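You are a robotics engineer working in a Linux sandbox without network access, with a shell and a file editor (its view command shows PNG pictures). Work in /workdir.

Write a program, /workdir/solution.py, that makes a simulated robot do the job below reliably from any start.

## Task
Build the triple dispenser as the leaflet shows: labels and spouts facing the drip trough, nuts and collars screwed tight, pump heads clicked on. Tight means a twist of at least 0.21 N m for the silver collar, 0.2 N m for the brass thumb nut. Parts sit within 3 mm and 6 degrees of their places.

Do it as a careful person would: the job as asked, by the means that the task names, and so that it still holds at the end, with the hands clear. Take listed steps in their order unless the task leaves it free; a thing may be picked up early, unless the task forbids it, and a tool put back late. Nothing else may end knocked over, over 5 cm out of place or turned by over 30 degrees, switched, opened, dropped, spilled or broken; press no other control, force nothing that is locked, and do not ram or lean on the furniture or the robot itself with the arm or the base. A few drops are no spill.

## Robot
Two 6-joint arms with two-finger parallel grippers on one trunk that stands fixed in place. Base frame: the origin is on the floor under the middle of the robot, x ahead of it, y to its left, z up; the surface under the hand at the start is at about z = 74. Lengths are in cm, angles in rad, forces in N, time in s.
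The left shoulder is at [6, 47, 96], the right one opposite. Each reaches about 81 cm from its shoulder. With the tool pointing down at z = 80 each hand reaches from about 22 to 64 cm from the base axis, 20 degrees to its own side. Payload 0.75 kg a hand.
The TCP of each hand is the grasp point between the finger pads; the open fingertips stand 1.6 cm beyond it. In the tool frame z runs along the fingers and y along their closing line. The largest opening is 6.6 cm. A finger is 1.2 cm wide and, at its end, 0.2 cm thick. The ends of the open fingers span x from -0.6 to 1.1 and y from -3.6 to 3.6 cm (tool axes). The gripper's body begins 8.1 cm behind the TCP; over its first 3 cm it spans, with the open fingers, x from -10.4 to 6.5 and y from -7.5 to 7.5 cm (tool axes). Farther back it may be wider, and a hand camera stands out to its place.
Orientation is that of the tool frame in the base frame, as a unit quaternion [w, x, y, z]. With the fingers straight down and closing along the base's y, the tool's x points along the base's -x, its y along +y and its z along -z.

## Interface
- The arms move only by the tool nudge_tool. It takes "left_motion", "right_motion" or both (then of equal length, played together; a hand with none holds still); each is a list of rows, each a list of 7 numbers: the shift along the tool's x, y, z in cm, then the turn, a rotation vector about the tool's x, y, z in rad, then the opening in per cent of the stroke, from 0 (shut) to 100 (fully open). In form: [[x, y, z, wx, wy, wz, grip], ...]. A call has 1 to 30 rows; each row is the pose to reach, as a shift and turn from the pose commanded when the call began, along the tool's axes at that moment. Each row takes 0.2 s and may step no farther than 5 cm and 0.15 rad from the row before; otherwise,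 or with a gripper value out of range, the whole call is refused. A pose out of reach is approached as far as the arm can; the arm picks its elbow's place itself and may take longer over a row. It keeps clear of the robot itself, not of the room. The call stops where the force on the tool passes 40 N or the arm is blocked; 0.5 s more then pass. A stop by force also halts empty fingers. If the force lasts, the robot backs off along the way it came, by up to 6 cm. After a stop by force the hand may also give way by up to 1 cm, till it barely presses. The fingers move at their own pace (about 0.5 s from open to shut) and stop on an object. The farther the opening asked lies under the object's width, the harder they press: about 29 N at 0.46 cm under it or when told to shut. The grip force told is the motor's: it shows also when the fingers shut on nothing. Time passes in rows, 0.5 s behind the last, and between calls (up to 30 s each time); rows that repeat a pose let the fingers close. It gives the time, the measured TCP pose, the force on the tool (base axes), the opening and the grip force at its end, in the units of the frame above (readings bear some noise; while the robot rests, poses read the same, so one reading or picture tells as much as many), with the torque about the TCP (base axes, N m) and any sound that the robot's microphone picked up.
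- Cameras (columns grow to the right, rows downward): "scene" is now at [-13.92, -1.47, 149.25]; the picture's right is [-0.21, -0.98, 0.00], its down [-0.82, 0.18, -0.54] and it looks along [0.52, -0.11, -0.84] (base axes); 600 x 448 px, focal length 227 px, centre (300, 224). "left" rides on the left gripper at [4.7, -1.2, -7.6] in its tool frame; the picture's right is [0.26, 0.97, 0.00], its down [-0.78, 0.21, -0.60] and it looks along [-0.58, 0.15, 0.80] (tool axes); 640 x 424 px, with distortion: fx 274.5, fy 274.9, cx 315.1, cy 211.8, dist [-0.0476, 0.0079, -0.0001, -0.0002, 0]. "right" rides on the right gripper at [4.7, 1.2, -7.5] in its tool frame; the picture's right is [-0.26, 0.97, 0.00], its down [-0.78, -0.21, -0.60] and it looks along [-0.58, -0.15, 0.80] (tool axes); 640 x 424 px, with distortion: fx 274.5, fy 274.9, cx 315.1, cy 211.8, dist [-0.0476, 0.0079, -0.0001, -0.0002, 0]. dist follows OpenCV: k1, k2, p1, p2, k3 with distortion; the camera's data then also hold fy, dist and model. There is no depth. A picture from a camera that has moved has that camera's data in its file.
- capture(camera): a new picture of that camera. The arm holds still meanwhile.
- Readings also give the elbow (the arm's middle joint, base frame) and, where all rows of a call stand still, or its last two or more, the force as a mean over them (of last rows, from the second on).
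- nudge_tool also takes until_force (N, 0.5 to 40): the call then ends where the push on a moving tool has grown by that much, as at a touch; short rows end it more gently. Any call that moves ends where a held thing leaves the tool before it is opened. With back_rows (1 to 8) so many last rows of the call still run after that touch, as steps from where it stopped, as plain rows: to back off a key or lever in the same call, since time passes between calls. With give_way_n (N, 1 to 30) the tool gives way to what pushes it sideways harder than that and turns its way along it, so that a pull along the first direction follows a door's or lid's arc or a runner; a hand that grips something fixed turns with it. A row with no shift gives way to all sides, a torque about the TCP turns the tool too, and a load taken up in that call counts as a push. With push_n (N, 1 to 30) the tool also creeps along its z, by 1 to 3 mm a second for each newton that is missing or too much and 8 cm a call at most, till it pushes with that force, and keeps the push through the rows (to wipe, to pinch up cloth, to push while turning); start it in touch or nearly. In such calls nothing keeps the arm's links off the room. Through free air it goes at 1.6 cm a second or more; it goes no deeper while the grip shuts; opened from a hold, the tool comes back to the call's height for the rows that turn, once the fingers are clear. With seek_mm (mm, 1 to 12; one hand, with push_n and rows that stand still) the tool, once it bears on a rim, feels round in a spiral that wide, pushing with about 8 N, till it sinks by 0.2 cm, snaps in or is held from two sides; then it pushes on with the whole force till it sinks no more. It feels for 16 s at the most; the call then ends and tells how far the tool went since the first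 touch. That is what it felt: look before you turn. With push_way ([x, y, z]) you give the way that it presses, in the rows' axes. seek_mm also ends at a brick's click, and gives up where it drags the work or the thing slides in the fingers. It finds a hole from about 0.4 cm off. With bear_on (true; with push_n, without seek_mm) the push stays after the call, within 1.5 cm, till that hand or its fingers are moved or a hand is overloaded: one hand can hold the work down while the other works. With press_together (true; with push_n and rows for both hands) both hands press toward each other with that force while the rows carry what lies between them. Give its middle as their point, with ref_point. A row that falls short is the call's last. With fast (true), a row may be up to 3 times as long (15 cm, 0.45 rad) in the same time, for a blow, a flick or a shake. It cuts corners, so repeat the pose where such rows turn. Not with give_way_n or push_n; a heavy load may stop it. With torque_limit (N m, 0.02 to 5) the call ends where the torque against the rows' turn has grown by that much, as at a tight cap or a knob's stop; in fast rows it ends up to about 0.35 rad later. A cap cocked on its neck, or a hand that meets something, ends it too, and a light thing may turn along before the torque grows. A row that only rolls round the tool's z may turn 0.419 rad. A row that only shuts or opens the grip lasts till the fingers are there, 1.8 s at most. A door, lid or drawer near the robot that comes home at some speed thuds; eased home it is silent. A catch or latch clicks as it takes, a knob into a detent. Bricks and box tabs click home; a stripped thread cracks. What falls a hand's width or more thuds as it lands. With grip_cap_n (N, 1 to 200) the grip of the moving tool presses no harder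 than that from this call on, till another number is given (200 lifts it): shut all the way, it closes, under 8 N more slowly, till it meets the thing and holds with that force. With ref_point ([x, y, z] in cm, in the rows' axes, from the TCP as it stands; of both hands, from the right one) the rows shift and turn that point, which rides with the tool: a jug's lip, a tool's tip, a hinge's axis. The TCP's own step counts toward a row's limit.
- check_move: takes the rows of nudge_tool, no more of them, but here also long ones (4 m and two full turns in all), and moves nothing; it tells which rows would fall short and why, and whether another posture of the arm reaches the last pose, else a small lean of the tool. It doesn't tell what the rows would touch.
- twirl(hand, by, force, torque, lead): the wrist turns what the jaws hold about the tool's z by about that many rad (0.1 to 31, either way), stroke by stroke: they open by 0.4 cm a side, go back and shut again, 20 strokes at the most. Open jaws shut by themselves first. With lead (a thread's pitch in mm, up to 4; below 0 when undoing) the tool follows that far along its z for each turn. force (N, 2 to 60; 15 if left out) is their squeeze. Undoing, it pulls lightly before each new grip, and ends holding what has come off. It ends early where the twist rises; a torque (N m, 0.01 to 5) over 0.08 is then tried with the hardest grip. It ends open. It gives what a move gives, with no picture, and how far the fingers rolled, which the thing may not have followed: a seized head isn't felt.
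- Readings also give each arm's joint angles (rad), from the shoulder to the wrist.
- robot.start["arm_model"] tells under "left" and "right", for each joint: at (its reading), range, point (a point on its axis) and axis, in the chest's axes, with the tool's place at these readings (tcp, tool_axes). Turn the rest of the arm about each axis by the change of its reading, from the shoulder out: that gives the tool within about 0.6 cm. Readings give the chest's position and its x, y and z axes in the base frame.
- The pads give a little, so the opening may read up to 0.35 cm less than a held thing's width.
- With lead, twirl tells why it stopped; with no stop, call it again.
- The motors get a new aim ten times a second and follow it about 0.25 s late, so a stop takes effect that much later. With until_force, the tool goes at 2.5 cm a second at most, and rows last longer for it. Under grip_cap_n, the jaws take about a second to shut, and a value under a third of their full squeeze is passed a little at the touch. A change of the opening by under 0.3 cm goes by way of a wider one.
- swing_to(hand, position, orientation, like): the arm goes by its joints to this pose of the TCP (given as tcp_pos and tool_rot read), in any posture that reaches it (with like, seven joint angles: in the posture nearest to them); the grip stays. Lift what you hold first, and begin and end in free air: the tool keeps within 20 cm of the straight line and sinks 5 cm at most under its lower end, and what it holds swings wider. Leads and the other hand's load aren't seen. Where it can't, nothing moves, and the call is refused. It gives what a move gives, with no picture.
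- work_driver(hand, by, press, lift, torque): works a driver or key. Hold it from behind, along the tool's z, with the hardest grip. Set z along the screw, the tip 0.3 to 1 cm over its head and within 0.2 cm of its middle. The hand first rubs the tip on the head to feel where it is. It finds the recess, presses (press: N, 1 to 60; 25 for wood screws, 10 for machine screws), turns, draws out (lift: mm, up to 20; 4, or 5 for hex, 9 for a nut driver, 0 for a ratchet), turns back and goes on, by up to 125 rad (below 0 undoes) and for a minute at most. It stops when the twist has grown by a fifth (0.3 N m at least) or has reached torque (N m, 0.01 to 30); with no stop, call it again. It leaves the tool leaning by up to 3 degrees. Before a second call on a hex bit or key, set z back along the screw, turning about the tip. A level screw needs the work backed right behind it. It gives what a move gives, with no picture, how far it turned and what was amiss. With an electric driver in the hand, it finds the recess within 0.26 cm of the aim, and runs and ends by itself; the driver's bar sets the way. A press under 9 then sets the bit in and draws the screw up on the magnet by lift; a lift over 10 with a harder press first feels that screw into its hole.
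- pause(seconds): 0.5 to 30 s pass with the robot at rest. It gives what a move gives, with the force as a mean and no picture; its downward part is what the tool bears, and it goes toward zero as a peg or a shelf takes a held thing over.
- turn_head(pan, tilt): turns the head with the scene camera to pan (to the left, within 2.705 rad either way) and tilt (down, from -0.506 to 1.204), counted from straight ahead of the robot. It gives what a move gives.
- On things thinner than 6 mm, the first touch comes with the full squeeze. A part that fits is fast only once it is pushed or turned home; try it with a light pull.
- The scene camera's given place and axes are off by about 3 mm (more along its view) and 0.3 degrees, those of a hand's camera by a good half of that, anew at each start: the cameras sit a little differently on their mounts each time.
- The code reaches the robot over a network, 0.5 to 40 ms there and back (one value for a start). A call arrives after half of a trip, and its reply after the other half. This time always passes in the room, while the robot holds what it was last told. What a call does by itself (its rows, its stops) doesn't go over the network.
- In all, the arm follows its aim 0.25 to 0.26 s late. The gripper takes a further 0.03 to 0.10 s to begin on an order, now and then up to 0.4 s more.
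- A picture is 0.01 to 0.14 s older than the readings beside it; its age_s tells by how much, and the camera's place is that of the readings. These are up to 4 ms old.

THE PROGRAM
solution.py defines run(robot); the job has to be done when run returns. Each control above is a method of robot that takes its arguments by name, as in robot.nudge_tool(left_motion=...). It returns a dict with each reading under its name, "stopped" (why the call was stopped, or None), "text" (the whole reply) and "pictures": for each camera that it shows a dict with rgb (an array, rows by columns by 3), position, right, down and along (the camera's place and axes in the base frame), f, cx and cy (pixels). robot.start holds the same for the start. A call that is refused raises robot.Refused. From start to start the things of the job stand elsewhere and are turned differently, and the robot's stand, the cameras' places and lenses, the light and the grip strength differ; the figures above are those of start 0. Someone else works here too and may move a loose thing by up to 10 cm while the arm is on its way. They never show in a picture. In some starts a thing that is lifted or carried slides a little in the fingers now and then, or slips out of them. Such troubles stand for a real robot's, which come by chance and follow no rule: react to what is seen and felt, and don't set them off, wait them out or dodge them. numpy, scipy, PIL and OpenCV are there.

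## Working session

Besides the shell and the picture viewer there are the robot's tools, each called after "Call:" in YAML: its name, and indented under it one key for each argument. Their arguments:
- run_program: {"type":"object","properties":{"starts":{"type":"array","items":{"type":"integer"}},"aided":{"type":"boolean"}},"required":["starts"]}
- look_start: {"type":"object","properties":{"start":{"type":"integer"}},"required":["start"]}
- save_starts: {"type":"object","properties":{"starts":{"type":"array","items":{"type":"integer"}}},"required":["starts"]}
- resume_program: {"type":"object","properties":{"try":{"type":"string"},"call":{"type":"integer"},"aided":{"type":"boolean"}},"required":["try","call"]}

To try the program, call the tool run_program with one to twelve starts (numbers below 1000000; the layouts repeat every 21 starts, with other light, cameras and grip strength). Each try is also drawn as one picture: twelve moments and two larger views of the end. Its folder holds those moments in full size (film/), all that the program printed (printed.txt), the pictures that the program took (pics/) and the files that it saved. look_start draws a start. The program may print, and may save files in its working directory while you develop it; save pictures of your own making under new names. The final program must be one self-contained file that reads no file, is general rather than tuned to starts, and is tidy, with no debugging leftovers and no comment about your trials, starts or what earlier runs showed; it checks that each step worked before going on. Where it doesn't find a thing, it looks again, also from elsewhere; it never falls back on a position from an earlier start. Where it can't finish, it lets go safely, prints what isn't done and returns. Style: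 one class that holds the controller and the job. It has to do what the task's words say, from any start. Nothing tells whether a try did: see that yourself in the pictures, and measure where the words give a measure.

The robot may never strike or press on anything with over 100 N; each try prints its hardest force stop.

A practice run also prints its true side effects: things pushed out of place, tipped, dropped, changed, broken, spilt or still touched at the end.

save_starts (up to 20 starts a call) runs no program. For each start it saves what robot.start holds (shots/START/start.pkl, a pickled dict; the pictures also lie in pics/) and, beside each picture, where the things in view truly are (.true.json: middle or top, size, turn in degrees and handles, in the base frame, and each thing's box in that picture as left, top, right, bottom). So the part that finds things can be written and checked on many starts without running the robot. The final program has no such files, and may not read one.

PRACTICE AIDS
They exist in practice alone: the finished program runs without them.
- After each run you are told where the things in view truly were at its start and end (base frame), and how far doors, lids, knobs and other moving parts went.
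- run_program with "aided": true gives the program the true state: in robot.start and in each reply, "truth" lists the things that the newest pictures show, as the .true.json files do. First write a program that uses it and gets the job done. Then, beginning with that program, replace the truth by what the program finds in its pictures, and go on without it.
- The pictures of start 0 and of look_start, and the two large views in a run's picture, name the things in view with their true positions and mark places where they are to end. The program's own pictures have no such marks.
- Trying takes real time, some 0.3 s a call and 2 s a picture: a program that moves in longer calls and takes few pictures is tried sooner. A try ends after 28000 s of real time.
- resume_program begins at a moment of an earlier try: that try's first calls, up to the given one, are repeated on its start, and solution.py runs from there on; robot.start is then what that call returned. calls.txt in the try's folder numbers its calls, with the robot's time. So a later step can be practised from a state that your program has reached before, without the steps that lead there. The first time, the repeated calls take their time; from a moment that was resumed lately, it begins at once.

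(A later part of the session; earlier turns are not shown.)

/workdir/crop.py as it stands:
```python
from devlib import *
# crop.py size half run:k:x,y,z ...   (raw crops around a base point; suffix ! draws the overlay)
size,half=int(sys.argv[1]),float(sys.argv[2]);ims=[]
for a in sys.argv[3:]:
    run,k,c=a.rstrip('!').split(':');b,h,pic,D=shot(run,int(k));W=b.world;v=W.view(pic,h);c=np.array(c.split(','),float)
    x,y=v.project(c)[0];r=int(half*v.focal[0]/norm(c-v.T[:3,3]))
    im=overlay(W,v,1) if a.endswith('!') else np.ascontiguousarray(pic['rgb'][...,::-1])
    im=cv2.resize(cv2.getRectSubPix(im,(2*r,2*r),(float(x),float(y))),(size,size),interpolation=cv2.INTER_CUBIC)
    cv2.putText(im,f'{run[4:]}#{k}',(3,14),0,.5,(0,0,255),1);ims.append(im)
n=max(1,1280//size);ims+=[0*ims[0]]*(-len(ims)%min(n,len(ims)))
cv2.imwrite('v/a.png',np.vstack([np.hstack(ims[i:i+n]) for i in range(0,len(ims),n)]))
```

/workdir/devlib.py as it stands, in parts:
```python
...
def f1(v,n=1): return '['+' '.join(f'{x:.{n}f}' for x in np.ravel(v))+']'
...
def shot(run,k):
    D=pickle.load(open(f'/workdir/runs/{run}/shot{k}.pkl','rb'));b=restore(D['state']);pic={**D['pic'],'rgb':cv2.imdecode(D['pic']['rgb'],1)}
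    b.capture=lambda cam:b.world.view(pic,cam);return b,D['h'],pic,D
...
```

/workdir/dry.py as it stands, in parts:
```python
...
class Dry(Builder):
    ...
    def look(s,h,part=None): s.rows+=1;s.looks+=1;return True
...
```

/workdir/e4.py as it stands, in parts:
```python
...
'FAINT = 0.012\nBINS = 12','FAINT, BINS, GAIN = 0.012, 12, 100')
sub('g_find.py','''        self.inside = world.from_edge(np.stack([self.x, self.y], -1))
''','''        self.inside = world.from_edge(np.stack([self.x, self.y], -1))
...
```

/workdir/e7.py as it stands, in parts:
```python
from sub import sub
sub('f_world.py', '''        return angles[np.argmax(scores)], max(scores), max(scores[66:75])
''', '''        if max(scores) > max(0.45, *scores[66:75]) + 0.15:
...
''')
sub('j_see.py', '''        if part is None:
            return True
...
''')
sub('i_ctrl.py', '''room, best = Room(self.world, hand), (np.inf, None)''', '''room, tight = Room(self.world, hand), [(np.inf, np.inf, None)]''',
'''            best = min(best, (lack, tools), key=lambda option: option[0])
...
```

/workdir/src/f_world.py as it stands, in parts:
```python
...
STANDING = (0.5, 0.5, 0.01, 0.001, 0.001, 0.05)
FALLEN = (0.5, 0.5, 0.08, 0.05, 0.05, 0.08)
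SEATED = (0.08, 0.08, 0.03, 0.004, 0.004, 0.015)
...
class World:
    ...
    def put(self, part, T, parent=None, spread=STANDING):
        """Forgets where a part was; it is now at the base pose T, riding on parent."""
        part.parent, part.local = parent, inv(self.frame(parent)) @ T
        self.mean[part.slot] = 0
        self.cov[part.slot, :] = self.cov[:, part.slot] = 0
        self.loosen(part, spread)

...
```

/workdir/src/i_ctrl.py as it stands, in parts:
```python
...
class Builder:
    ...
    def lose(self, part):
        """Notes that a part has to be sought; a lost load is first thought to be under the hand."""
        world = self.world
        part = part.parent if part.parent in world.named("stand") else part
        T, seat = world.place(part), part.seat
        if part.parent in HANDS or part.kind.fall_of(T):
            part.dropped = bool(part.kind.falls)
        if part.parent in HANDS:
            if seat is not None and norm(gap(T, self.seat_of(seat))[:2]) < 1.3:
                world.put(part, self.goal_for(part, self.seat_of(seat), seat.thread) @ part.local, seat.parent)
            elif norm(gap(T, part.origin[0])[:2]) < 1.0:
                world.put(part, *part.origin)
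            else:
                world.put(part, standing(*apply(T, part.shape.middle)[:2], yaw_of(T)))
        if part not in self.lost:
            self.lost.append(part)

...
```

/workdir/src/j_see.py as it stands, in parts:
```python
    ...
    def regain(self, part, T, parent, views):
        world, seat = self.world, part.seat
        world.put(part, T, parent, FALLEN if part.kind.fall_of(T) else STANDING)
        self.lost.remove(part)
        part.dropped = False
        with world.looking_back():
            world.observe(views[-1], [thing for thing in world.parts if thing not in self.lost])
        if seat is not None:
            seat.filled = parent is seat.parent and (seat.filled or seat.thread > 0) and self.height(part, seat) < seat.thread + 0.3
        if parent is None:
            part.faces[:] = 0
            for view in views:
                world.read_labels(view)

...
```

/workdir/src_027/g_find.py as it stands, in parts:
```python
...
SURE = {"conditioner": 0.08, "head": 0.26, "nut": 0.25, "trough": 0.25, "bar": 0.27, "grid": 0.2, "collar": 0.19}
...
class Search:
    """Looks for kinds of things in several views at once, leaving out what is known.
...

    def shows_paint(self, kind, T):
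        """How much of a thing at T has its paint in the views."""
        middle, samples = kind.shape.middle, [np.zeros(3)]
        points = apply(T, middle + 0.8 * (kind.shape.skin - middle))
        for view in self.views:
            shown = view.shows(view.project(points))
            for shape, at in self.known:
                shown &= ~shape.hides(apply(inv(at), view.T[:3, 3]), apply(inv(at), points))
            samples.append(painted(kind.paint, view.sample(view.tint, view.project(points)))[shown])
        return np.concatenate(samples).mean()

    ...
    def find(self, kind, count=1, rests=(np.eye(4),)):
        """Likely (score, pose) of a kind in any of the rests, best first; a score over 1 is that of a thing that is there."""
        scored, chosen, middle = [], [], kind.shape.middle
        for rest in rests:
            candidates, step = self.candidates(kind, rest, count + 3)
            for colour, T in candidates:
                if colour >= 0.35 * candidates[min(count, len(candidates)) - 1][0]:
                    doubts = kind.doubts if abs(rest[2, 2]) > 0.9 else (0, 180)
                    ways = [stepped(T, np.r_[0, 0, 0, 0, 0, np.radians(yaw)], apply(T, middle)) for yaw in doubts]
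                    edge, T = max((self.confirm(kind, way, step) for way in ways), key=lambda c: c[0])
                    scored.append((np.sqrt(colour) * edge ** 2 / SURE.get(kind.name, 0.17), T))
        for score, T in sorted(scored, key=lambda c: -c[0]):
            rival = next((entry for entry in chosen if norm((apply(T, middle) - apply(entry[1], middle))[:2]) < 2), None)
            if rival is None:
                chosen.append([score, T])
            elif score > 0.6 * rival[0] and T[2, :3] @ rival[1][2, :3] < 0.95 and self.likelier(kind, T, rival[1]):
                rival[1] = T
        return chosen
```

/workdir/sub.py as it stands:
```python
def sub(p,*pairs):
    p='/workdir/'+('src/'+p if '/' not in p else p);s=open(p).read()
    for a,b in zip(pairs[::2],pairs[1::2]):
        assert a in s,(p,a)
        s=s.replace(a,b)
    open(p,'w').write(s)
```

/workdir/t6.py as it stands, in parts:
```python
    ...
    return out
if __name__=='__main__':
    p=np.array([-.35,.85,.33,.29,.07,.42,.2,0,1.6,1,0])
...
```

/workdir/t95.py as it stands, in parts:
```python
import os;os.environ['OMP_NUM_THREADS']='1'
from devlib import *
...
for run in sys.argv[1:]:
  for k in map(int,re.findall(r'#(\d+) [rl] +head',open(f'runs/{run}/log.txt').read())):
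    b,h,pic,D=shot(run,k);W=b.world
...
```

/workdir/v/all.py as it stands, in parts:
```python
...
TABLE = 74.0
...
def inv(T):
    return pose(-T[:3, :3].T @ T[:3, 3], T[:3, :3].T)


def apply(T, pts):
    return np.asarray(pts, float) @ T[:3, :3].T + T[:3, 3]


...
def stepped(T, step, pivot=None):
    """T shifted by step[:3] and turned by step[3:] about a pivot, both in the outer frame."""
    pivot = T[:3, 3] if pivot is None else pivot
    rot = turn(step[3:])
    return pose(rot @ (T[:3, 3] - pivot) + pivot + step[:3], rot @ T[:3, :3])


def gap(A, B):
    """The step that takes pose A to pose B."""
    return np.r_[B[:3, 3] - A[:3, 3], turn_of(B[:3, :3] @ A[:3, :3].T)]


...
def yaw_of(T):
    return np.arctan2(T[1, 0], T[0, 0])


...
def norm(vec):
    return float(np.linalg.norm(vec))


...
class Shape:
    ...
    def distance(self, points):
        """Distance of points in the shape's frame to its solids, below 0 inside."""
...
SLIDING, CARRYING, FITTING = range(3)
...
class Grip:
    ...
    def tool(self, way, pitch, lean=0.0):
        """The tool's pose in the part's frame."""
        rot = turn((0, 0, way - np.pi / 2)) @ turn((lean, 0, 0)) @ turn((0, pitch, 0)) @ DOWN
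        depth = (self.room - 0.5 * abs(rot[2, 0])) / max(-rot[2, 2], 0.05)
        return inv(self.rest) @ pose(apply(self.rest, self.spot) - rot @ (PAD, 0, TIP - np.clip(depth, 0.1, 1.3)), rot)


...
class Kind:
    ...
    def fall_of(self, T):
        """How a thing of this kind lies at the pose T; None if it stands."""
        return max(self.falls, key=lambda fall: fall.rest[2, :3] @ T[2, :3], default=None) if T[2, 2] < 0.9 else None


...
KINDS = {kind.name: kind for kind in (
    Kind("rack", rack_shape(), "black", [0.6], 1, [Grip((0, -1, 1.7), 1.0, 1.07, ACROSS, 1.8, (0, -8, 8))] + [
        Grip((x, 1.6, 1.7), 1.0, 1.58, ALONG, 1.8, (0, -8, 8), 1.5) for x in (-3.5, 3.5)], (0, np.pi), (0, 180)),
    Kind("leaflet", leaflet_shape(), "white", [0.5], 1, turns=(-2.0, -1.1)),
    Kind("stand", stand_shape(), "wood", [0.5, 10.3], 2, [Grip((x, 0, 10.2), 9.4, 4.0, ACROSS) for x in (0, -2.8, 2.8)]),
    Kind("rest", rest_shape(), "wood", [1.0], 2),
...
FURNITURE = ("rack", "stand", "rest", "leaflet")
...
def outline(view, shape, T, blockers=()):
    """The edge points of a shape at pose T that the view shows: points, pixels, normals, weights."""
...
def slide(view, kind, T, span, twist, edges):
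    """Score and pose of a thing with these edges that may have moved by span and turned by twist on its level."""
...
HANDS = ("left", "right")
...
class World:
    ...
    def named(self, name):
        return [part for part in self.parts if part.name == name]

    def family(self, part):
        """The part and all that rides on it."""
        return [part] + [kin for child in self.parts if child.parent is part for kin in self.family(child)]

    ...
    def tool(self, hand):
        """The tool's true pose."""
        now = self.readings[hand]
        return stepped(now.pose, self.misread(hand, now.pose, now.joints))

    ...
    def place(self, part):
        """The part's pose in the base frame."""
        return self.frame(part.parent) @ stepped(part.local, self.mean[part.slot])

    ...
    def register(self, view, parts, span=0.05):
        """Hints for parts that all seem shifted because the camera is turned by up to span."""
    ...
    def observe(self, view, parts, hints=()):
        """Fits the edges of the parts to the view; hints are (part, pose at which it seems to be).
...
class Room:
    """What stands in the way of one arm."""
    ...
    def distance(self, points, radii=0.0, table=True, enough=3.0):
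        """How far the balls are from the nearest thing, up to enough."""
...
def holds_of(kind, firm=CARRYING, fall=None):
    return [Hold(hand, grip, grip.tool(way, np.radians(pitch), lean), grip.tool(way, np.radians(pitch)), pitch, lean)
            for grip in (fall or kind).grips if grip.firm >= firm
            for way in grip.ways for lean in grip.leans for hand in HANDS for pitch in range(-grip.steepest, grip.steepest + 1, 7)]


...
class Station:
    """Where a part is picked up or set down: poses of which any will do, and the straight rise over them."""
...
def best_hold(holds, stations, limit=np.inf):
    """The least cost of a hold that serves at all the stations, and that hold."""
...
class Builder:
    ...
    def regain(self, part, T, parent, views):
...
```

View /workdir/v/a.png

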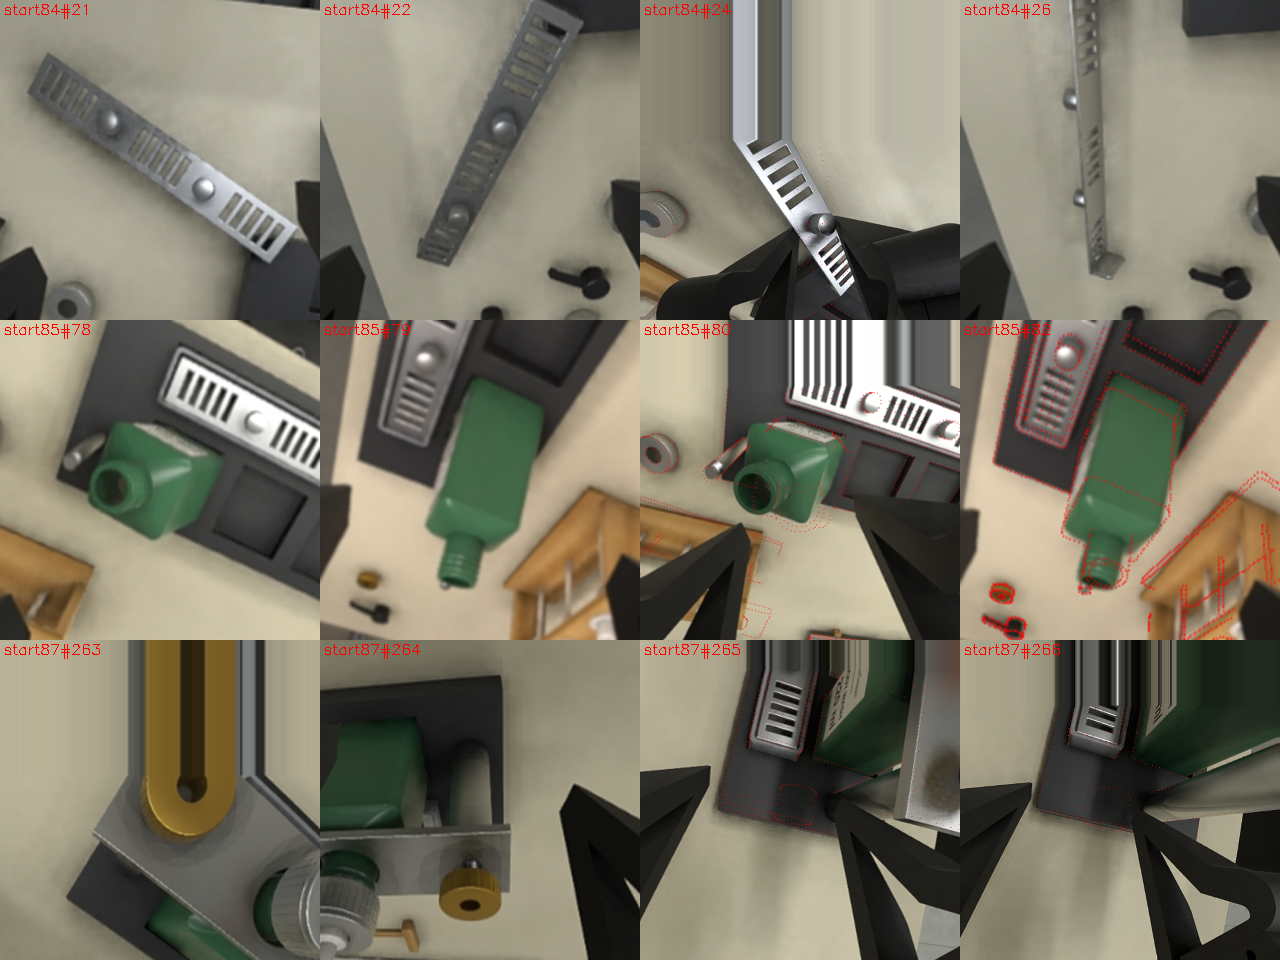

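```bash
cd /workdir; cat > e8.py <<'EOF'
from sub import sub
sub('g_find.py', '''    def shows_paint(self, kind, T):''', '''    def crossed(self, kind, T, span, twist):
        """The edge contrast of a thing near T at any height, and its pose where the lines of sight to it cross."""
        middle, across, total, scores, twists = apply(T, kind.shape.middle), 0.004 * np.eye(3), np.zeros(3), [], []
        for view in self.views:
            score, at = slide(view, kind, T, span, twist, outline(view, kind.shape, T, self.known))
            seems = apply(at, kind.shape.middle)
            ray = (seems - view.T[:3, 3]) / norm(seems - view.T[:3, 3])
            weight = score * (np.eye(3) - np.outer(ray, ray))
            across, total = across + weight, total + weight @ (seems - middle)
            scores.append(score + 1e-6)
            twists.append(gap(T, at)[5])
        return np.mean(scores), stepped(T, np.r_[np.linalg.solve(across, total), 0, 0, np.average(twists, 0, scores)], middle)

    def leaning(self, kind, T):
        """The pose of a thing found at T, tilted if that fits the views clearly better."""
        at = T
        for size, count, span, twist in ((0.09, 4, 1.6, 0.2), (0.05, 2, 0.5, 0.12), (0.02, 2, 0.25, 0.06)):
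            tilts = size * np.array(list(product(range(-count, count + 1), repeat=2)))
            tries = [stepped(at, np.r_[0, 0, 0, tilt, 0], apply(at, kind.shape.middle)) for tilt in tilts if norm(tilt) < size * (count + 0.5)]
            score, at = max((self.crossed(kind, way, span, twist) for way in tries), key=lambda find: find[0])
        return score, self.crossed(kind, T, 0.4, 0.1)[0], at

    def shows_paint(self, kind, T):''')
EOF
PYTHONPATH=. python3 e8.py; cat > t96.py <<'EOF'
import os;os.environ['OMP_NUM_THREADS']='1'
from devlib import *
import time
cv2.setNumThreads(1)
def case(run,k,name,xyz):
    b=shot(run,k+1)[0];W=b.world;p=min(W.named(name),key=lambda p:norm(W.place(p)[:3,3]-xyz));ix=W.parts.index(p);views=[]
    for j in (k-1,k):
        bb,h,pic,D=shot(run,j);w=bb.world;v=w.view(pic,h);others=[q for q in w.parts if q not in w.family(w.parts[ix])]
        w.observe(v,others,w.register(v,others,.025));views.append(v)
    return b,W,p,views,D
if __name__=='__main__':
  for run in sys.argv[1:]:
    n=0
    for l in open(f'runs/{run}/log.txt'):
        if m:=re.search(r'== seek (.*)',l): name=m[1]
        if m:=re.search(r'#(\d+) ',l): k=int(m[1])
        if (m:=re.search(r' found \[(.*?)\]',l)) and KINDS[name].size>4 and name not in FURNITURE:
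            n+=1
            if n>7: break
            try: b,W,p,views,D=case(run,k,name,np.array(m[1].split(),float))
            except FileNotFoundError: continue
            T=W.place(p);t=time.time();s1,s0,at=Search(W,views,without=W.family(p)).leaning(p.kind,T)
            room=Room(W,None,W.family(p));near=room.distance(apply(at,p.shape.skin),table=False).min()
            print(run[-2:],k,name,f1(T[:3,3]),f't{np.degrees(np.arccos(min(T[2,2],1))):.0f}',f'{s0:.2f}>{s1:.2f}',f1(apply(at,p.shape.middle)-apply(T,p.shape.middle)),f1(np.degrees(gap(T,at)[3:]),0),f'near {near:.1f} low {apply(at,p.shape.skin)[:,2].min()-TABLE:.1f} {time.time()-t:.0f}s',flush=True)
EOF
(python3 t96.py 027_start8{4,5,6,7,8,9} > /tmp/a1 2>&1 &  python3 t96.py 027_start9{0,2,4,5,8,9} > /tmp/a2 2>&1; wait); cat /tmp/a1 /tmp/a2
```

```text
84 22 grid [33.1 -34.2 74.0] t0 0.59>0.65 [-0.1 0.4 0.9] [6 -4 2] near -0.1 low -0.3 3s
84 58 grid [33.0 -34.1 76.2] t118 0.59>0.66 [0.0 0.7 -1.1] [13 9 6] near 1.2 low -3.6 3s
84 88 grid [31.2 -12.2 77.5] t90 0.46>0.54 [-0.2 0.4 2.8] [21 1 3] near 0.6 low 1.6 3s
84 118 grid [30.1 -12.9 79.5] t175 0.00>0.00 [-0.0 -0.0 0.0] [-29 -14 0] near -0.1 low -1.4 0s
84 148 grid [29.8 -11.9 79.5] t173 0.64>0.63 [0.6 0.1 -1.0] [-9 -0 -3] near -0.1 low 0.4 3s
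84 178 grid [30.1 -12.3 79.5] t175 0.00>0.00 [-0.0 -0.0 0.0] [-29 -14 -0] near -0.1 low -1.4 0s
84 208 grid [32.9 -34.0 76.2] t117 0.54>0.53 [-0.5 -0.2 1.1] [-27 -1 -11] near 2.4 low -2.5 2s
85 71 body wash [34.8 21.9 74.0] t0 0.78>0.78 [0.0 0.0 0.0] [0 0 0] near 3.0 low 0.1 2s
85 79 body wash [38.8 -16.8 76.1] t0 0.37>0.71 [0.2 -0.5 -0.9] [17 0 1] near 0.0 low 0.8 2s
85 82 body wash [38.8 -16.3 76.1] t0 0.34>0.68 [0.1 -1.3 -1.0] [16 1 -4] near -0.0 low 0.8 2s
85 85 body wash [38.8 -16.6 76.1] t0 0.36>0.71 [0.2 -0.9 -0.9] [16 0 -0] near -0.0 low 0.9 3s
85 106 body wash [38.7 -16.4 76.1] t0 0.37>0.61 [0.3 -1.0 -0.9] [18 0 1] near -0.0 low 0.8 2s
86 58 conditioner [52.4 13.6 76.5] t88 0.60>0.61 [1.5 -0.5 -1.2] [-3 -13 0] near -0.0 low -1.5 3s
87 152 pump [34.7 -7.3 77.9] t0 0.54>0.54 [0.0 0.0 0.0] [0 0 0] near -2.5 low 3.9 1s
87 170 pump [50.7 -39.9 75.2] t0 0.56>0.58 [-0.0 0.1 0.1] [1 -1 -0] near 0.2 low 1.3 1s
87 264 head [38.3 5.5 77.3] t88 0.45>0.45 [0.0 0.0 -0.0] [1 -8 -0] near -0.1 low 2.0 1s
87 294 head [38.3 5.4 77.3] t88 0.40>0.41 [0.9 0.1 -0.2] [1 -2 3] near -0.2 low 1.9 2s
87 320 head [39.2 5.7 77.3] t91 0.64>0.70 [-1.1 -0.1 1.6] [2 -7 0] near 0.3 low 3.6 3s
87 347 head [39.2 5.5 77.3] t86 0.42>0.61 [-1.1 0.2 -1.8] [1 -26 3] near -1.0 low -0.5 3s
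87 373 head [32.3 6.0 86.4] t92 0.72>0.75 [-0.8 0.2 0.1] [-0 -1 -1] near 0.5 low 11.2 3s
88 79 conditioner [38.8 1.8 78.7] t90 0.45>0.50 [0.1 -0.7 -1.8] [-2 6 -2] near -0.5 low -0.4 3s
89 19 trough [36.2 -19.3 74.0] t0 0.69>0.70 [0.1 -0.3 -0.2] [-3 -8 0] near 1.4 low -0.5 2s
89 151 pump [55.6 -49.3 75.2] t0 0.64>0.66 [0.0 -0.1 0.0] [-2 -1 0] near 0.0 low 1.2 1s
89 172 pump [39.5 -10.0 77.9] t0 0.62>0.62 [0.0 0.0 0.0] [0 0 0] near -2.4 low 3.9 1s
90 47 body wash [63.7 24.1 74.0] t0 0.74>0.74 [0.0 0.0 0.0] [0 0 0] near 3.0 low 0.1 2s
90 82 conditioner [40.2 -0.5 78.7] t92 0.43>0.45 [1.1 0.5 -7.7] [2 8 -4] near 0.3 low -6.6 2s
92 92 sleeve [25.6 22.9 75.1] t90 0.49>0.48 [0.7 -0.0 -1.0] [5 -11 -0] near 3.0 low -1.5 3s
92 99 sleeve [44.9 14.0 74.0] t0 0.61>0.60 [-0.0 -0.1 -0.0] [-1 0 -0] near 3.0 low -0.0 1s
92 169 pump [35.2 -14.8 77.9] t0 0.61>0.62 [0.0 -0.2 -0.0] [-2 0 0] near -2.4 low 3.9 1s
92 187 pump [49.1 -35.0 75.2] t0 0.62>0.63 [0.0 -0.0 0.0] [0 -1 0] near 0.1 low 1.2 1s
92 288 head [34.8 -14.6 89.8] t0 0.51>0.66 [0.4 -0.4 0.2] [-0 -28 -1] near 0.5 low 15.2 2s
92 302 head [48.4 -50.7 74.0] t0 0.78>0.79 [-0.0 -0.2 -0.2] [-9 -3 -0] near 2.5 low -0.4 3s
94 31 trough [39.3 -50.9 74.0] t0 0.66>0.68 [0.1 -0.0 -0.0] [-3 1 -0] near 0.2 low -0.4 3s
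94 68 grid [31.8 -40.1 74.0] t0 0.64>0.66 [-0.0 0.0 0.0] [-1 3 -0] near 3.0 low -0.1 3s
94 74 grid [41.7 -7.9 75.1] t0 0.65>0.59 [-0.2 -0.1 0.5] [7 17 2] near -0.3 low 0.2 2s
94 101 shampoo [35.8 -15.0 74.8] t0 0.70>0.71 [0.0 0.0 0.0] [-1 -0 0] near -0.1 low 0.8 2s
94 114 conditioner [48.1 39.3 76.5] t88 0.56>0.56 [0.0 0.0 0.0] [0 0 0] near 3.0 low -0.1 3s
94 121 conditioner [57.5 44.6 74.0] t0 0.44>0.59 [0.3 0.1 0.0] [-0 0 -15] near 3.0 low 0.1 2s
94 124 conditioner [57.9 44.7 74.0] t0 0.58>0.59 [0.0 0.2 -0.0] [1 0 -2] near 3.0 low 0.0 2s
95 59 shampoo [45.4 24.3 74.0] t0 0.78>0.78 [0.0 0.0 0.0] [0 0 0] near 3.0 low 0.1 2s
95 103 sleeve [35.9 17.2 75.1] t90 0.67>0.67 [0.2 -0.0 0.2] [-0 5 -0] near 0.2 low 0.2 3s
95 110 sleeve [50.8 18.9 75.1] t90 0.63>0.63 [0.1 -0.0 0.1] [-3 6 -1] near 3.0 low -0.1 3s
95 117 sleeve [52.8 18.2 75.1] t94 0.57>0.59 [-0.1 -0.2 0.4] [-15 -20 -1] near 3.0 low -0.0 3s
95 124 sleeve [37.7 26.8 74.0] t0 0.66>0.69 [-0.0 0.5 0.0] [5 0 -0] near 3.0 low -0.1 1s
95 137 bar [57.7 8.8 74.0] t0 0.58>0.57 [0.1 0.1 -0.2] [-0 -1 -0] near -0.4 low -0.2 3s
95 144 bar [45.7 4.1 74.0] t0 0.45>0.72 [0.1 -0.2 1.0] [1 29 -0] near -0.1 low -0.0 3s
98 34 trough [38.0 46.6 74.0] t0 0.75>0.77 [-0.1 0.2 -0.9] [-4 -2 0] near 3.0 low -1.1 3s
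98 153 pump [34.9 -14.4 77.9] t0 0.58>0.63 [0.0 -0.2 -0.2] [-1 0 0] near -2.5 low 3.7 1s
98 294 head [36.3 -38.0 74.0] t0 0.80>0.80 [0.0 -0.1 -0.2] [-2 -3 -0] near 3.0 low -0.3 3s
99 142 pump [38.4 -15.9 77.9] t0 0.64>0.64 [0.0 0.0 0.0] [0 0 0] near -2.4 low 3.9 1s
```

```bash
cd /workdir; cat > e9.py <<'EOF'
from sub import sub
sub('g_find.py', '''        """The pose of a thing found at T, tilted if that fits the views clearly better."""
        at = T
''', '''        """The pose of a thing found at T, tilted if that fits the views better and something is there to lean on."""
        if kind.size < 4 or kind.name in FURNITURE or self.clearance(kind, T) > 2:
            return T
        at = T
''', '''        return score, self.crossed(kind, T, 0.4, 0.1)[0], at
''', '''        leans = norm(gap(T, at)[3:5]) > 0.06 and self.clearance(kind, at) < 0.7 and apply(at, kind.shape.skin)[:, 2].min() > TABLE - 0.5
        return at if leans and score > max(self.crossed(kind, T, 0.4, 0.1)[0], 0.5) + 0.045 else T

    def clearance(self, kind, T):
        """How far a thing at T is from what is known; less than nothing where they overlap."""
        return min(shape.distance(apply(inv(at) @ T, kind.shape.skin)).min() for shape, at in self.known)
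''', '''                    scored.append((np.sqrt(colour) * edge ** 2 / SURE.get(kind.name, 0.17), T))
''', '''                    if self.floor == TABLE or self.clearance(kind, T) > -0.45:
                        scored.append((np.sqrt(colour) * edge ** 2 / SURE.get(kind.name, 0.17), T))
''')
sub('j_see.py', '''        world.put(part, T, parent, FALLEN if part.kind.fall_of(T) else STANDING)
''', '''        T = Search(world, views[-2:], without=world.family(part)).leaning(part.kind, T)
        world.put(part, T, parent, FALLEN if T[2, 2] < 0.998 else STANDING)
''')
sub('f_world.py', 'FALLEN = (0.5, 0.5, 0.08,', 'FALLEN = (0.5, 0.5, 0.12,')
sub('i_ctrl.py', '''elif norm(gap(T, part.origin[0])[:2]) < 1.0:''', '''elif norm(gap(T, part.origin[0])[:2]) < (1.0 if part.origin[1] is None else 2.5):''')
EOF
PYTHONPATH=. python3 e9.py; sed -i 's/s1,s0,at=Search/s1=s0=0;at=Search/' t96.py;  (python3 t96.py 027_start8{4,5,6,7,8,9} > /tmp/a1 2>&1 &  python3 t96.py 027_start9{0,2,4,5,8,9} > /tmp/a2 2>&1; wait); cat /tmp/a1 /tmp/a2 | grep -vE '\[-?0 -?0 -?0\]'; cat dry.py
```

```text
84 22 grid [33.1 -34.2 74.0] t0 0.00>0.00 [-0.1 0.4 0.9] [6 -4 2] near -0.1 low -0.3 3s
85 79 body wash [38.8 -16.8 76.1] t0 0.00>0.00 [0.2 -0.5 -0.9] [17 0 1] near 0.0 low 0.8 2s
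85 82 body wash [38.8 -16.3 76.1] t0 0.00>0.00 [0.1 -1.3 -1.0] [16 1 -4] near -0.0 low 0.8 2s
85 85 body wash [38.8 -16.6 76.1] t0 0.00>0.00 [0.2 -0.9 -0.9] [16 0 -0] near -0.0 low 0.9 2s
85 106 body wash [38.7 -16.4 76.1] t0 0.00>0.00 [0.3 -1.0 -0.9] [18 0 1] near -0.0 low 0.8 3s
87 320 head [39.2 5.7 77.3] t91 0.00>0.00 [-1.1 -0.1 1.6] [2 -7 0] near 0.3 low 3.6 2s
92 288 head [34.8 -14.6 89.8] t0 0.00>0.00 [0.4 -0.4 0.2] [-0 -28 -1] near 0.5 low 15.2 2s
95 144 bar [45.7 4.1 74.0] t0 0.00>0.00 [0.1 -0.2 1.0] [1 29 -0] near -0.1 low -0.0 3s
import os;os.environ['OMP_NUM_THREADS']=os.environ['OPENBLAS_NUM_THREADS']='1'
from t8 import *
import time,traceback
class Dry(Builder):
    """kinematic dry run of the planner"""
    def __init__(s,n):
        s.world=W=World();s.aim={};s.grip={h:100. for h in HANDS};s.learned={h:np.zeros((2,6)) for h in HANDS};s.out=[];s.rows=s.looks=0;s.adrift=set();s.ways={h:np.zeros(6) for h in HANDS};s.lost=[];s.snapped=False;s.watching=None
        for h in HANDS: s.jump(h,parked(h))
        tr={}
        for f in glob.glob(f'shots/{n}/pics/*.true.json'):
            d=json.load(open(f));d=d if isinstance(d,list) else d.get('things',d)
            for t in d: tr[(t['name'],tuple(np.round(t['centre'],0)))]=t
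        ws=sorted(f for k in range(n,400,21) for f in glob.glob(f'runs/*_start{k}/world.pkl'))
        seen=pickle.load(open(ws[-1],'rb')) if ws else []
        its=items_of(list(tr.values()));W.table=np.array([[22,-62],[22,62],[100,62],[100,-62.]])
        for k,T,_ in seen:
            if k=='table': W.table=T
            elif k=='leaflet' or k in('nut','collar','head','sleeve') and not any(norm(gap(T,X)[:2])<2 for _,X in its) and sum(a==k for a,_ in its)<STOCK[k!='nut'][k]: its.append((k,T))
        P=[T for k,T in its if k=='pump'];mid=np.mean([T[:3,3] for T in P],0);st=W.add(KINDS['stand'],standing(*mid[:2],yaw_of(P[0])))
        for k,T in its:
            if k not in('pump','leaflet'): T[2,3]=TABLE+1.4*(k=='bar')
            p=W.add(KINDS[k],T,st if k=='pump' else None);p.faces[0]=3
            if k=='bar': W.add(KINDS['rest'],shifted(T,-1.4*UP))
        s.rack=W.named('rack')[0]
    def jump(s,h,T,w=None):
        r=Reading.__new__(Reading);r.pose=T;r.force=np.zeros(3);r.joints=joints_for(h,T);r.width=s.grip[h]*OPEN/100 or (s.want if w is None else w);s.world.note(h,r);s.aim[h]=T
    def drive(s,h,targets,learn=True,**o): s.jump(h,tool_at(h,targets[-1]));s.rows+=len(targets)+3;return dict(stopped=None)
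    def play(s,h,aims,**o): s.jump(h,s.world.readings[h].pose);s.rows+=6
    def look(s,h,part=None): s.rows+=1;s.looks+=1;return True
    def anchor(s,h): pass
    def roll(s,h,to,pace=.41,**o):
        q=s.joints(h).copy();s.rows+=abs(to-q[5])/pace+3;q[5]=to
        if pace>.1 or 1: s.jump(h,tool_at(h,q))
        return 'torque' if o and s.height(*s.sc)<.01 else ''
    def lower(s,part,T,height,*a): s.snapped=True;return super().lower(part,T,max(height,s.floor),*a) or height<s.floor
    def sits_wrong(s,*a): return False
    def seems_in(s,*a): return True
    def insert(s,part,seat): s.floor=seat.thread;super().insert(part,seat)
    def screw(s,part,seat): s.sc=part,seat;s.want=part.kind.grips[0].width;super().screw(part,seat)
    def watch(s,h,*a):
        super().watch(h,*a)
        if not s.watching: s.out.append('NOWIT')
    def park(s,h): s.out.append('P');super().park(h)
    def grasp(s,part,hold,source,*a):
        s.floor=0;s.want=hold.grip.width;s.out.append(f'{part.name[:4]}:{hold.hand[0]}{hold.pitch}'+'^'*(not np.allclose(hold.tool,hold.lifted)));super().grasp(part,hold,source,*a)
    def set_down(s,part,poses): super().set_down(part,poses);s.out[-1]+='>'+str(s.world.place(part)[:2,3].round().astype(int).tolist()).replace(' ','')
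    def recover(s,t): raise t
if __name__=='__main__':
    for n in map(int,sys.argv[1:]):
        b=Dry(n);t=time.process_time()
        try: b.assemble()
        except Trouble as e: b.out.append('!!! '+str(e))
        print(n,*b.out,f'| {b.rows*.2:.0f}s looks {b.looks} cpu {time.process_time()-t:.0f}',flush=True)
```

```bash
cd /workdir; cat > t97.py <<'EOF'
from t96 import *
for run,k,name,xyz in (('84',22,'grid',(33,-34,74)),('85',79,'body wash',(38,-16,76)),('92',288,'head',(34.8,-14.6,89.8)),('95',144,'bar',(45,4,74))):
    run='027_start'+run;b,W,p,views,D=case(run,k,name,np.array(xyz));T=W.place(p);b.lost=[p]
    b.regain(p,T,p.parent,views);T1=W.place(p)
    c,hold=best_hold(holds_of(p.kind,FITTING),[Station(W,p,[T1],3.5,True)])
    h=shot(run,k+1)[1];ok=b.look(h,p)
    print(name,f1(T1[:3,3]),f1(np.degrees(gap(T,T1)[3:])),'hold',f'{c:.1f}',hold and (hold.hand,hold.pitch),'seen',ok,f1(W.place(p)[:3,3]),f1(np.degrees(gap(T,W.place(p))[3:])),[(t['centre'],t['foot_top_z']) for t in D['truth'] if name in t['name']][:1],f1(apply(W.place(p),p.shape.middle)))
for run,ks in (('027_start92',range(286,300)),):
  for k in ks:
    b,h,pic,D=shot(run,k);W=b.world;c=[p for p in W.named('head') if norm(gap(W.place(p),W.tool(h))[:3])<7]
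    if c: p=c[0];y=yaw_of(W.place(p));t=time.time();b.look(h,None if p.parent in HANDS else p);print(k,p.parent in HANDS,f'{np.degrees(y):.0f} {np.degrees(yaw_of(W.place(p))):.0f}',[t['yaw'] for t in D['truth'] if 'head' in t['name'] and norm(np.array(t['centre'])-W.place(p)[:3,3])<3],f'{time.time()-t:.1f}s')
EOF
python3 t97.py; (python3 dry.py 0 3 5 7 9 11 > /tmp/a1 2>&1 & python3 dry.py 13 14 16 18 19 20 > /tmp/a2 2>&1; wait); cat /tmp/a1 /tmp/a2 | awk '{print $1, $(NF-7),$(NF-6),$(NF-5),$(NF-4),$(NF-3),$(NF-2),$(NF-1),$NF}'; grep -c '!!!' /tmp/a1 /tmp/a2
```

```text
grid [33.1 -33.8 74.9] [5.7 -2.6 1.6] hold 0.1 ('right', 0) seen True [33.1 -33.7 74.9] [6.4 -2.3 1.7] [([33.0, -33.7, 76.8], [74.0, 79.6])] [33.0 -33.9 76.6]
body wash [39.0 -15.6 75.5] [17.4 0.4 0.4] hold 0.1 ('right', 0) seen True [39.0 -15.6 75.6] [16.8 0.1 0.5] [([38.5, -17.6, 81.5], [74.7, 88.3])] [39.0 -17.4 81.6]
head [35.5 -15.0 90.1] [1.0 -24.7 -0.0] hold 0.1 ('right', 0) seen True [35.5 -14.9 90.2] [0.8 -25.6 0.6] [([33.3, -15.0, 90.4], [88.2, 92.5])] [35.1 -14.9 91.1]
bar [45.6 3.9 75.1] [1.2 28.5 0.2] hold 3.2 ('left', 21) seen True [45.6 3.9 75.1] [1.1 29.8 0.1] [([45.7, 3.9, 75.4], [74.0, 76.7])] [45.8 3.9 75.3]
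286 True -93 -94 [-92.0] 0.5s
289 False -90 -88 [-88.0] 0.5s
290 False -88 -88 [-88.0] 0.4s
292 True -109 -92 [-93.0] 0.5s
294 True -93 -76 [-75.0] 0.5s
295 True -93 -77 [-76.0] 0.5s
296 False -93 -75 [-75.0] 0.4s
297 False 169 169 [] 0.1s
298 False 169 169 [] 0.1s
0 head:r0 P | 1164s looks 238 cpu 18
3 head:r0 P | 1054s looks 216 cpu 14
5 head:r0 P | 1220s looks 237 cpu 20
7 head:r0 P | 1151s looks 237 cpu 16
9 head:r7 P | 1124s looks 228 cpu 16
11 head:r0 P | 1152s looks 236 cpu 17
13 head:r7 head:r0 | 753s looks 165 cpu 15
14 head:r0 P | 1130s looks 232 cpu 19
16 head:r0 head:r0 | 658s looks 150 cpu 10
18 head:r0 head:r0 | 746s looks 165 cpu 13
19 head:r0 head:r0 | 656s looks 153 cpu 9
/tmp/a1:0
/tmp/a2:0
awk: cmd. line:1: (FILENAME=- FNR=12) fatal: attempt to access field -1
```

```bash
cd /workdir; tail -5 /tmp/a2 | cut -c1-400; sed -n 30,63p runs/027_start84/log.txt | cut -c1-150; grep -n -m1 -A32 "seek conditioner" runs/027_start86/log.txt | cut -c1-150; grep -E "Trouble|found" runs/027_start94/log.txt | tail -22 | cut -c1-100 | uniq -c
```

```text
    b=Dry(n);t=time.process_time()
  File "/workdir/dry.py", line 19, in __init__
    P=[T for k,T in its if k=='pump'];mid=np.mean([T[:3,3] for T in P],0);st=W.add(KINDS['stand'],standing(*mid[:2],yaw_of(P[0])))
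                                                                                                            ~~~^^^^
IndexError: invalid index to scalar variable.
  114 c74 == seek grid
  121 c78   #26 in place 0.31 [32.8 -33.5 74.0]
  121 c78   #26 sightings 0.78@[22.3 -43.1]t0 0.61@[22.3 -37.7]t0 0.56@[22.3 -32.4]t0
  131 c82   #28 sightings 0.16@[31.4 -38.9]t0
  140 c86   #30 sightings 0.26@[31.9 -32.2]t0 0.23@[31.6 -34.6]t0 0.13@[31.7 -40.6]t0
  154 c96   #35 sightings 0.33@[22.2 -33.5]t0 0.27@[31.7 -33.8]t0 0.20@[21.8 -1.5]t0
  161 c100   #37 sightings 0.26@[31.7 -34.2]t0 0.22@[31.7 -32.0]t0 0.14@[33.3 -25.4]t0
  170 c104   #39 sightings 0.51@[22.2 -38.9]t0 0.41@[22.2 -33.6]t0 0.24@[32.0 -34.2]t0
  181 c114   #44 sightings 0.33@[22.2 -33.5]t0 0.27@[22.2 -38.6]t0 0.27@[31.7 -33.8]t0
  191 c118   #46 sightings 0.26@[31.5 -34.3]t0 0.24@[31.0 -31.8]t0
  200 c122   #48 sightings 0.27@[30.5 -33.8]t0 0.13@[31.5 -41.7]t0
  200 c122   #48 sightings
  200 c122   #48 sightings 0.72@[65.9 1.2]t0 0.61@[65.8 -20.2]t0 0.52@[60.4 -12.7]t0
  210 c126   #50 sightings 0.49@[68.3 -4.0]t0 0.28@[68.4 4.1]t0 0.24@[61.2 -3.7]t0
  216 c130   #52 sightings 0.25@[69.0 -26.3]t0 0.22@[61.3 -15.3]t0 0.18@[61.3 -17.9]t0
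  216 c130 TROUBLE the grid is not to be found
Trouble: the grid is not to be found.
  220 c132 == seek grid
  227 c136   #54 in place 0.32 [32.8 -32.9 74.0]
  227 c136   #54 sightings 0.78@[31.5 -33.9]t119 0.78@[22.2 -45.1]t0 0.59@[22.3 -37.6]t0
  235 c140   #56 sightings 0.79@[31.5 -33.9]t119 0.73@[30.6 -30.9]t90 0.72@[31.0 -28.3]t90
  242 c144   #58 sightings 1.03@[31.5 -33.9]t119 0.34@[31.0 -40.0]t119 0.23@[29.5 -33.6]t0
  242 c144   found [33.0 -34.1 76.2] [1.49 -0.38 2.91]1
  242 c144 == right grid
  242 c144 grasp grid right 7 4 0.3 [33.0 -34.1 76.2]
  247 c146    #59 r  grid [1.45 -0.27 2.90]1 rack [0.07 -0.26 0.02]-1
  249 c147      ! unt=14.0 /7 stopped in row 6 (right hand): the force on the tool changed by as much as was asked; the commanded pose now lies on the
  250 c149    #60 r  grid [1.45 -0.38 2.91]1 rack [0.07 -0.26 0.02]-1
  252 c151      ! unt=14.0 /6 r3 the force on the t F [-0 -1 6] M0.00
  261 c159      ! unt=14.0 /9 r6 the force on the t F [0 -0 7] M-0.01
  269 c167      ! unt=14.0 /7 r4 the force on the t F [-0 -0 6] M0.01
  272 c170 TROUBLE the fingers do not get around the grid
Trouble: the fingers do not get around the grid.
  273 c171 == seek grid
106:  339 c222 == seek conditioner
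107-  348 c227   #56 in place 0.23 [41.7 20.6 74.0]
108-  348 c227   #56 sightings 2.86@[51.1 14.0]t90 0.76@[54.6 16.0]t90 0.66@[45.7 15.4]t0
109-  361 c232   #58 sightings 3.14@[46.4 15.4]t90 2.70@[50.5 14.2]t90 0.75@[54.7 16.7]t90
110-  361 c232   found [52.4 13.6 76.5] [0.83 -0.07 2.53]-0
111-  361 c232 == right conditioner
112-  361 c232 grasp conditioner left 35 1 2.8 [52.4 13.6 76.5]
113-  365 c234    #59 l  conditioner [0.67 -0.11 2.39]-1 rack [-0.56 0.28 0.06]1
114-  367 c236    #60 l  conditioner [0.86 -0.18 2.32]-1 rack [-0.56 0.28 0.06]1
115-  374 c242   width 5.09 32.8
116-  375 c243   in [0.24 -0.00 0.37]
117-  382 c245   MOVED IN HAND [0.13 0.01 0.23 -0.01 0.01 -0.01]
118-  382 c245    #61 l  conditioner [-0.95 0.38 3.94]-0 rack [-0.56 0.29 0.06]1
119-  385 c246      ! unt=19.18753461730567 /22 r10 the force on the t F [1 1 4] M-0.04
120-  386 c247   lower -0.25 4.32 F [3 -0 -3] TOUCH [1 1 4]
121-  389 c250 down conditioner [39.9 46.8 74.0]
122-  389 c250 == seek conditioner
123-  396 c255   #63 in place 0.75 [39.0 46.4 74.0]
124-  396 c255   #63 sightings 0.69@[24.2 65.8]t0 0.63@[39.6 50.2]t90 0.31@[25.5 38.6]t0
125-  402 c259   #65 sightings 0.07@[24.2 68.1]t0 0.05@[23.9 61.5]t0
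126-  409 c263   #67 sightings 0.37@[35.6 44.2]t90 0.30@[39.7 43.9]t90 0.17@[40.0 48.3]t0
127-  423 c273   #72 sightings 1.13@[62.4 -7.7]t0 0.75@[56.5 7.9]t90 0.61@[58.1 0.5]t90
128-  431 c277   #74 sightings 0.82@[59.7 -4.0]t90 0.60@[63.9 1.3]t0 0.58@[57.4 -1.5]t90
129-  442 c281   #76 sightings 0.57@[64.7 3.5]t0 0.46@[65.0 17.4]t0 0.40@[64.4 -1.7]t0
130-  454 c291   #81 sightings 1.01@[70.9 -19.3]t90 0.80@[58.1 -1.0]t90 0.76@[56.6 7.9]t90
131-  461 c295   #83 sightings 0.72@[71.5 -19.7]t90 0.44@[66.1 -19.5]t0 0.23@[75.8 -16.6]t90
132-  466 c299   #85 sightings 0.67@[59.2 -4.1]t90 0.55@[58.3 -0.7]t90 0.49@[64.9 -3.9]t0
133-  466 c299   #85 sightings
134-  466 c299   #85 sightings 1.68@[27.4 -18.1]t90 0.71@[29.5 -18.1]t90 0.70@[25.7 -16.7]t0
135-  474 c303   #87 sightings 1.53@[27.9 -17.2]t90 1.35@[29.4 -9.8]t90 0.65@[25.5 -12.4]t90
136-  474 c303   found [28.0 -10.7 78.7] [-12.42 -57.14 4.65]89
137-  474 c303 == right conditioner
138-  474 c303 TROUBLE the fallen conditioner is out of reach
      1 Trouble: sleeve.
      1   916 c600   found [35.9 23.1 75.1] -
      1   952 c622   found [37.5 31.9 74.0] [0.38 -0.07 0.00]
      1 Trouble: bar.
      1  1103 c711   found [50.0 -7.6 74.0] [0.34 0.03 0.00]-0
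      1 Trouble: nut.
      1  1294 c841   found [36.2 4.8 86.5] -
      1 Trouble: pump.
      1  1391 c900   found [35.6 -14.6 77.9] [0.19 -0.15 0.22]
      1 Trouble: collar.
      1  1772 c1189   found [27.7 -3.9 75.7] [0.23 -0.20 1.71]
      2 Trouble: the fallen collar is out of reach.
      1 Trouble: head.
      1  1828 c1215   found [50.6 -14.7 74.0] [0.49 -0.30 0.00]-1
      1 Trouble: head.
      1  1908 c1263   found [43.5 -39.4 74.0] -
      1 Trouble: the head is not where it should be.
      1  1920 c1270   found [50.2 -35.6 74.0] -
      1 Trouble: the head slipped from the fingers.
      1  2067 c1361   found [41.7 -36.8 75.1] [0.73 1.45 1.88]-16
      1  2132 c1396   found [42.5 -40.3 74.0] [0.37 -0.20 -0.00]-0
```

```bash
cd /workdir; export OMP_NUM_THREADS=1; rm -f v/a.png; python3 crop.py 320 12 '027_start84:57:32,-34,76' '027_start84:58:32,-34,76' '027_start84:59:32,-34,76!' '027_start84:60:32,-34,76!' '027_start86:56:48,15,76' '027_start86:57:48,15,76' '027_start86:58:48,15,76' '027_start86:59:48,15,76!'; python3 - <<'EOF'
from devlib import *
for k in (26,58): print([t for t in shot('027_start84',k)[3]['truth'] if 'grid' in t['name']])
s=KINDS['grid'].shape
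for f in KINDS['grid'].falls: p=apply(f.rest,s.skin);print(f.tilt,f1(p.min(0)),f1(p.max(0)))
EOF
```

```text
[{'name': 'drip grid', 'centre': [31.5, -33.7, 75.4], 'size': [19.0, 2.8, 3.4], 'yaw': -94.0, 'tilt': 118, 'foot_top_z': [73.3, 77.4]}]
[{'name': 'drip grid', 'centre': [31.5, -33.7, 75.4], 'size': [19.0, 2.8, 3.4], 'yaw': -94.0, 'tilt': 118, 'foot_top_z': [73.3, 77.4]}]
90 [-9.7 -1.7 -0.0] [9.7 1.7 2.8]
119 [-9.7 -1.8 -0.0] [9.7 2.1 3.4]
180 [-9.7 -1.4 0.0] [9.7 1.4 3.4]
```

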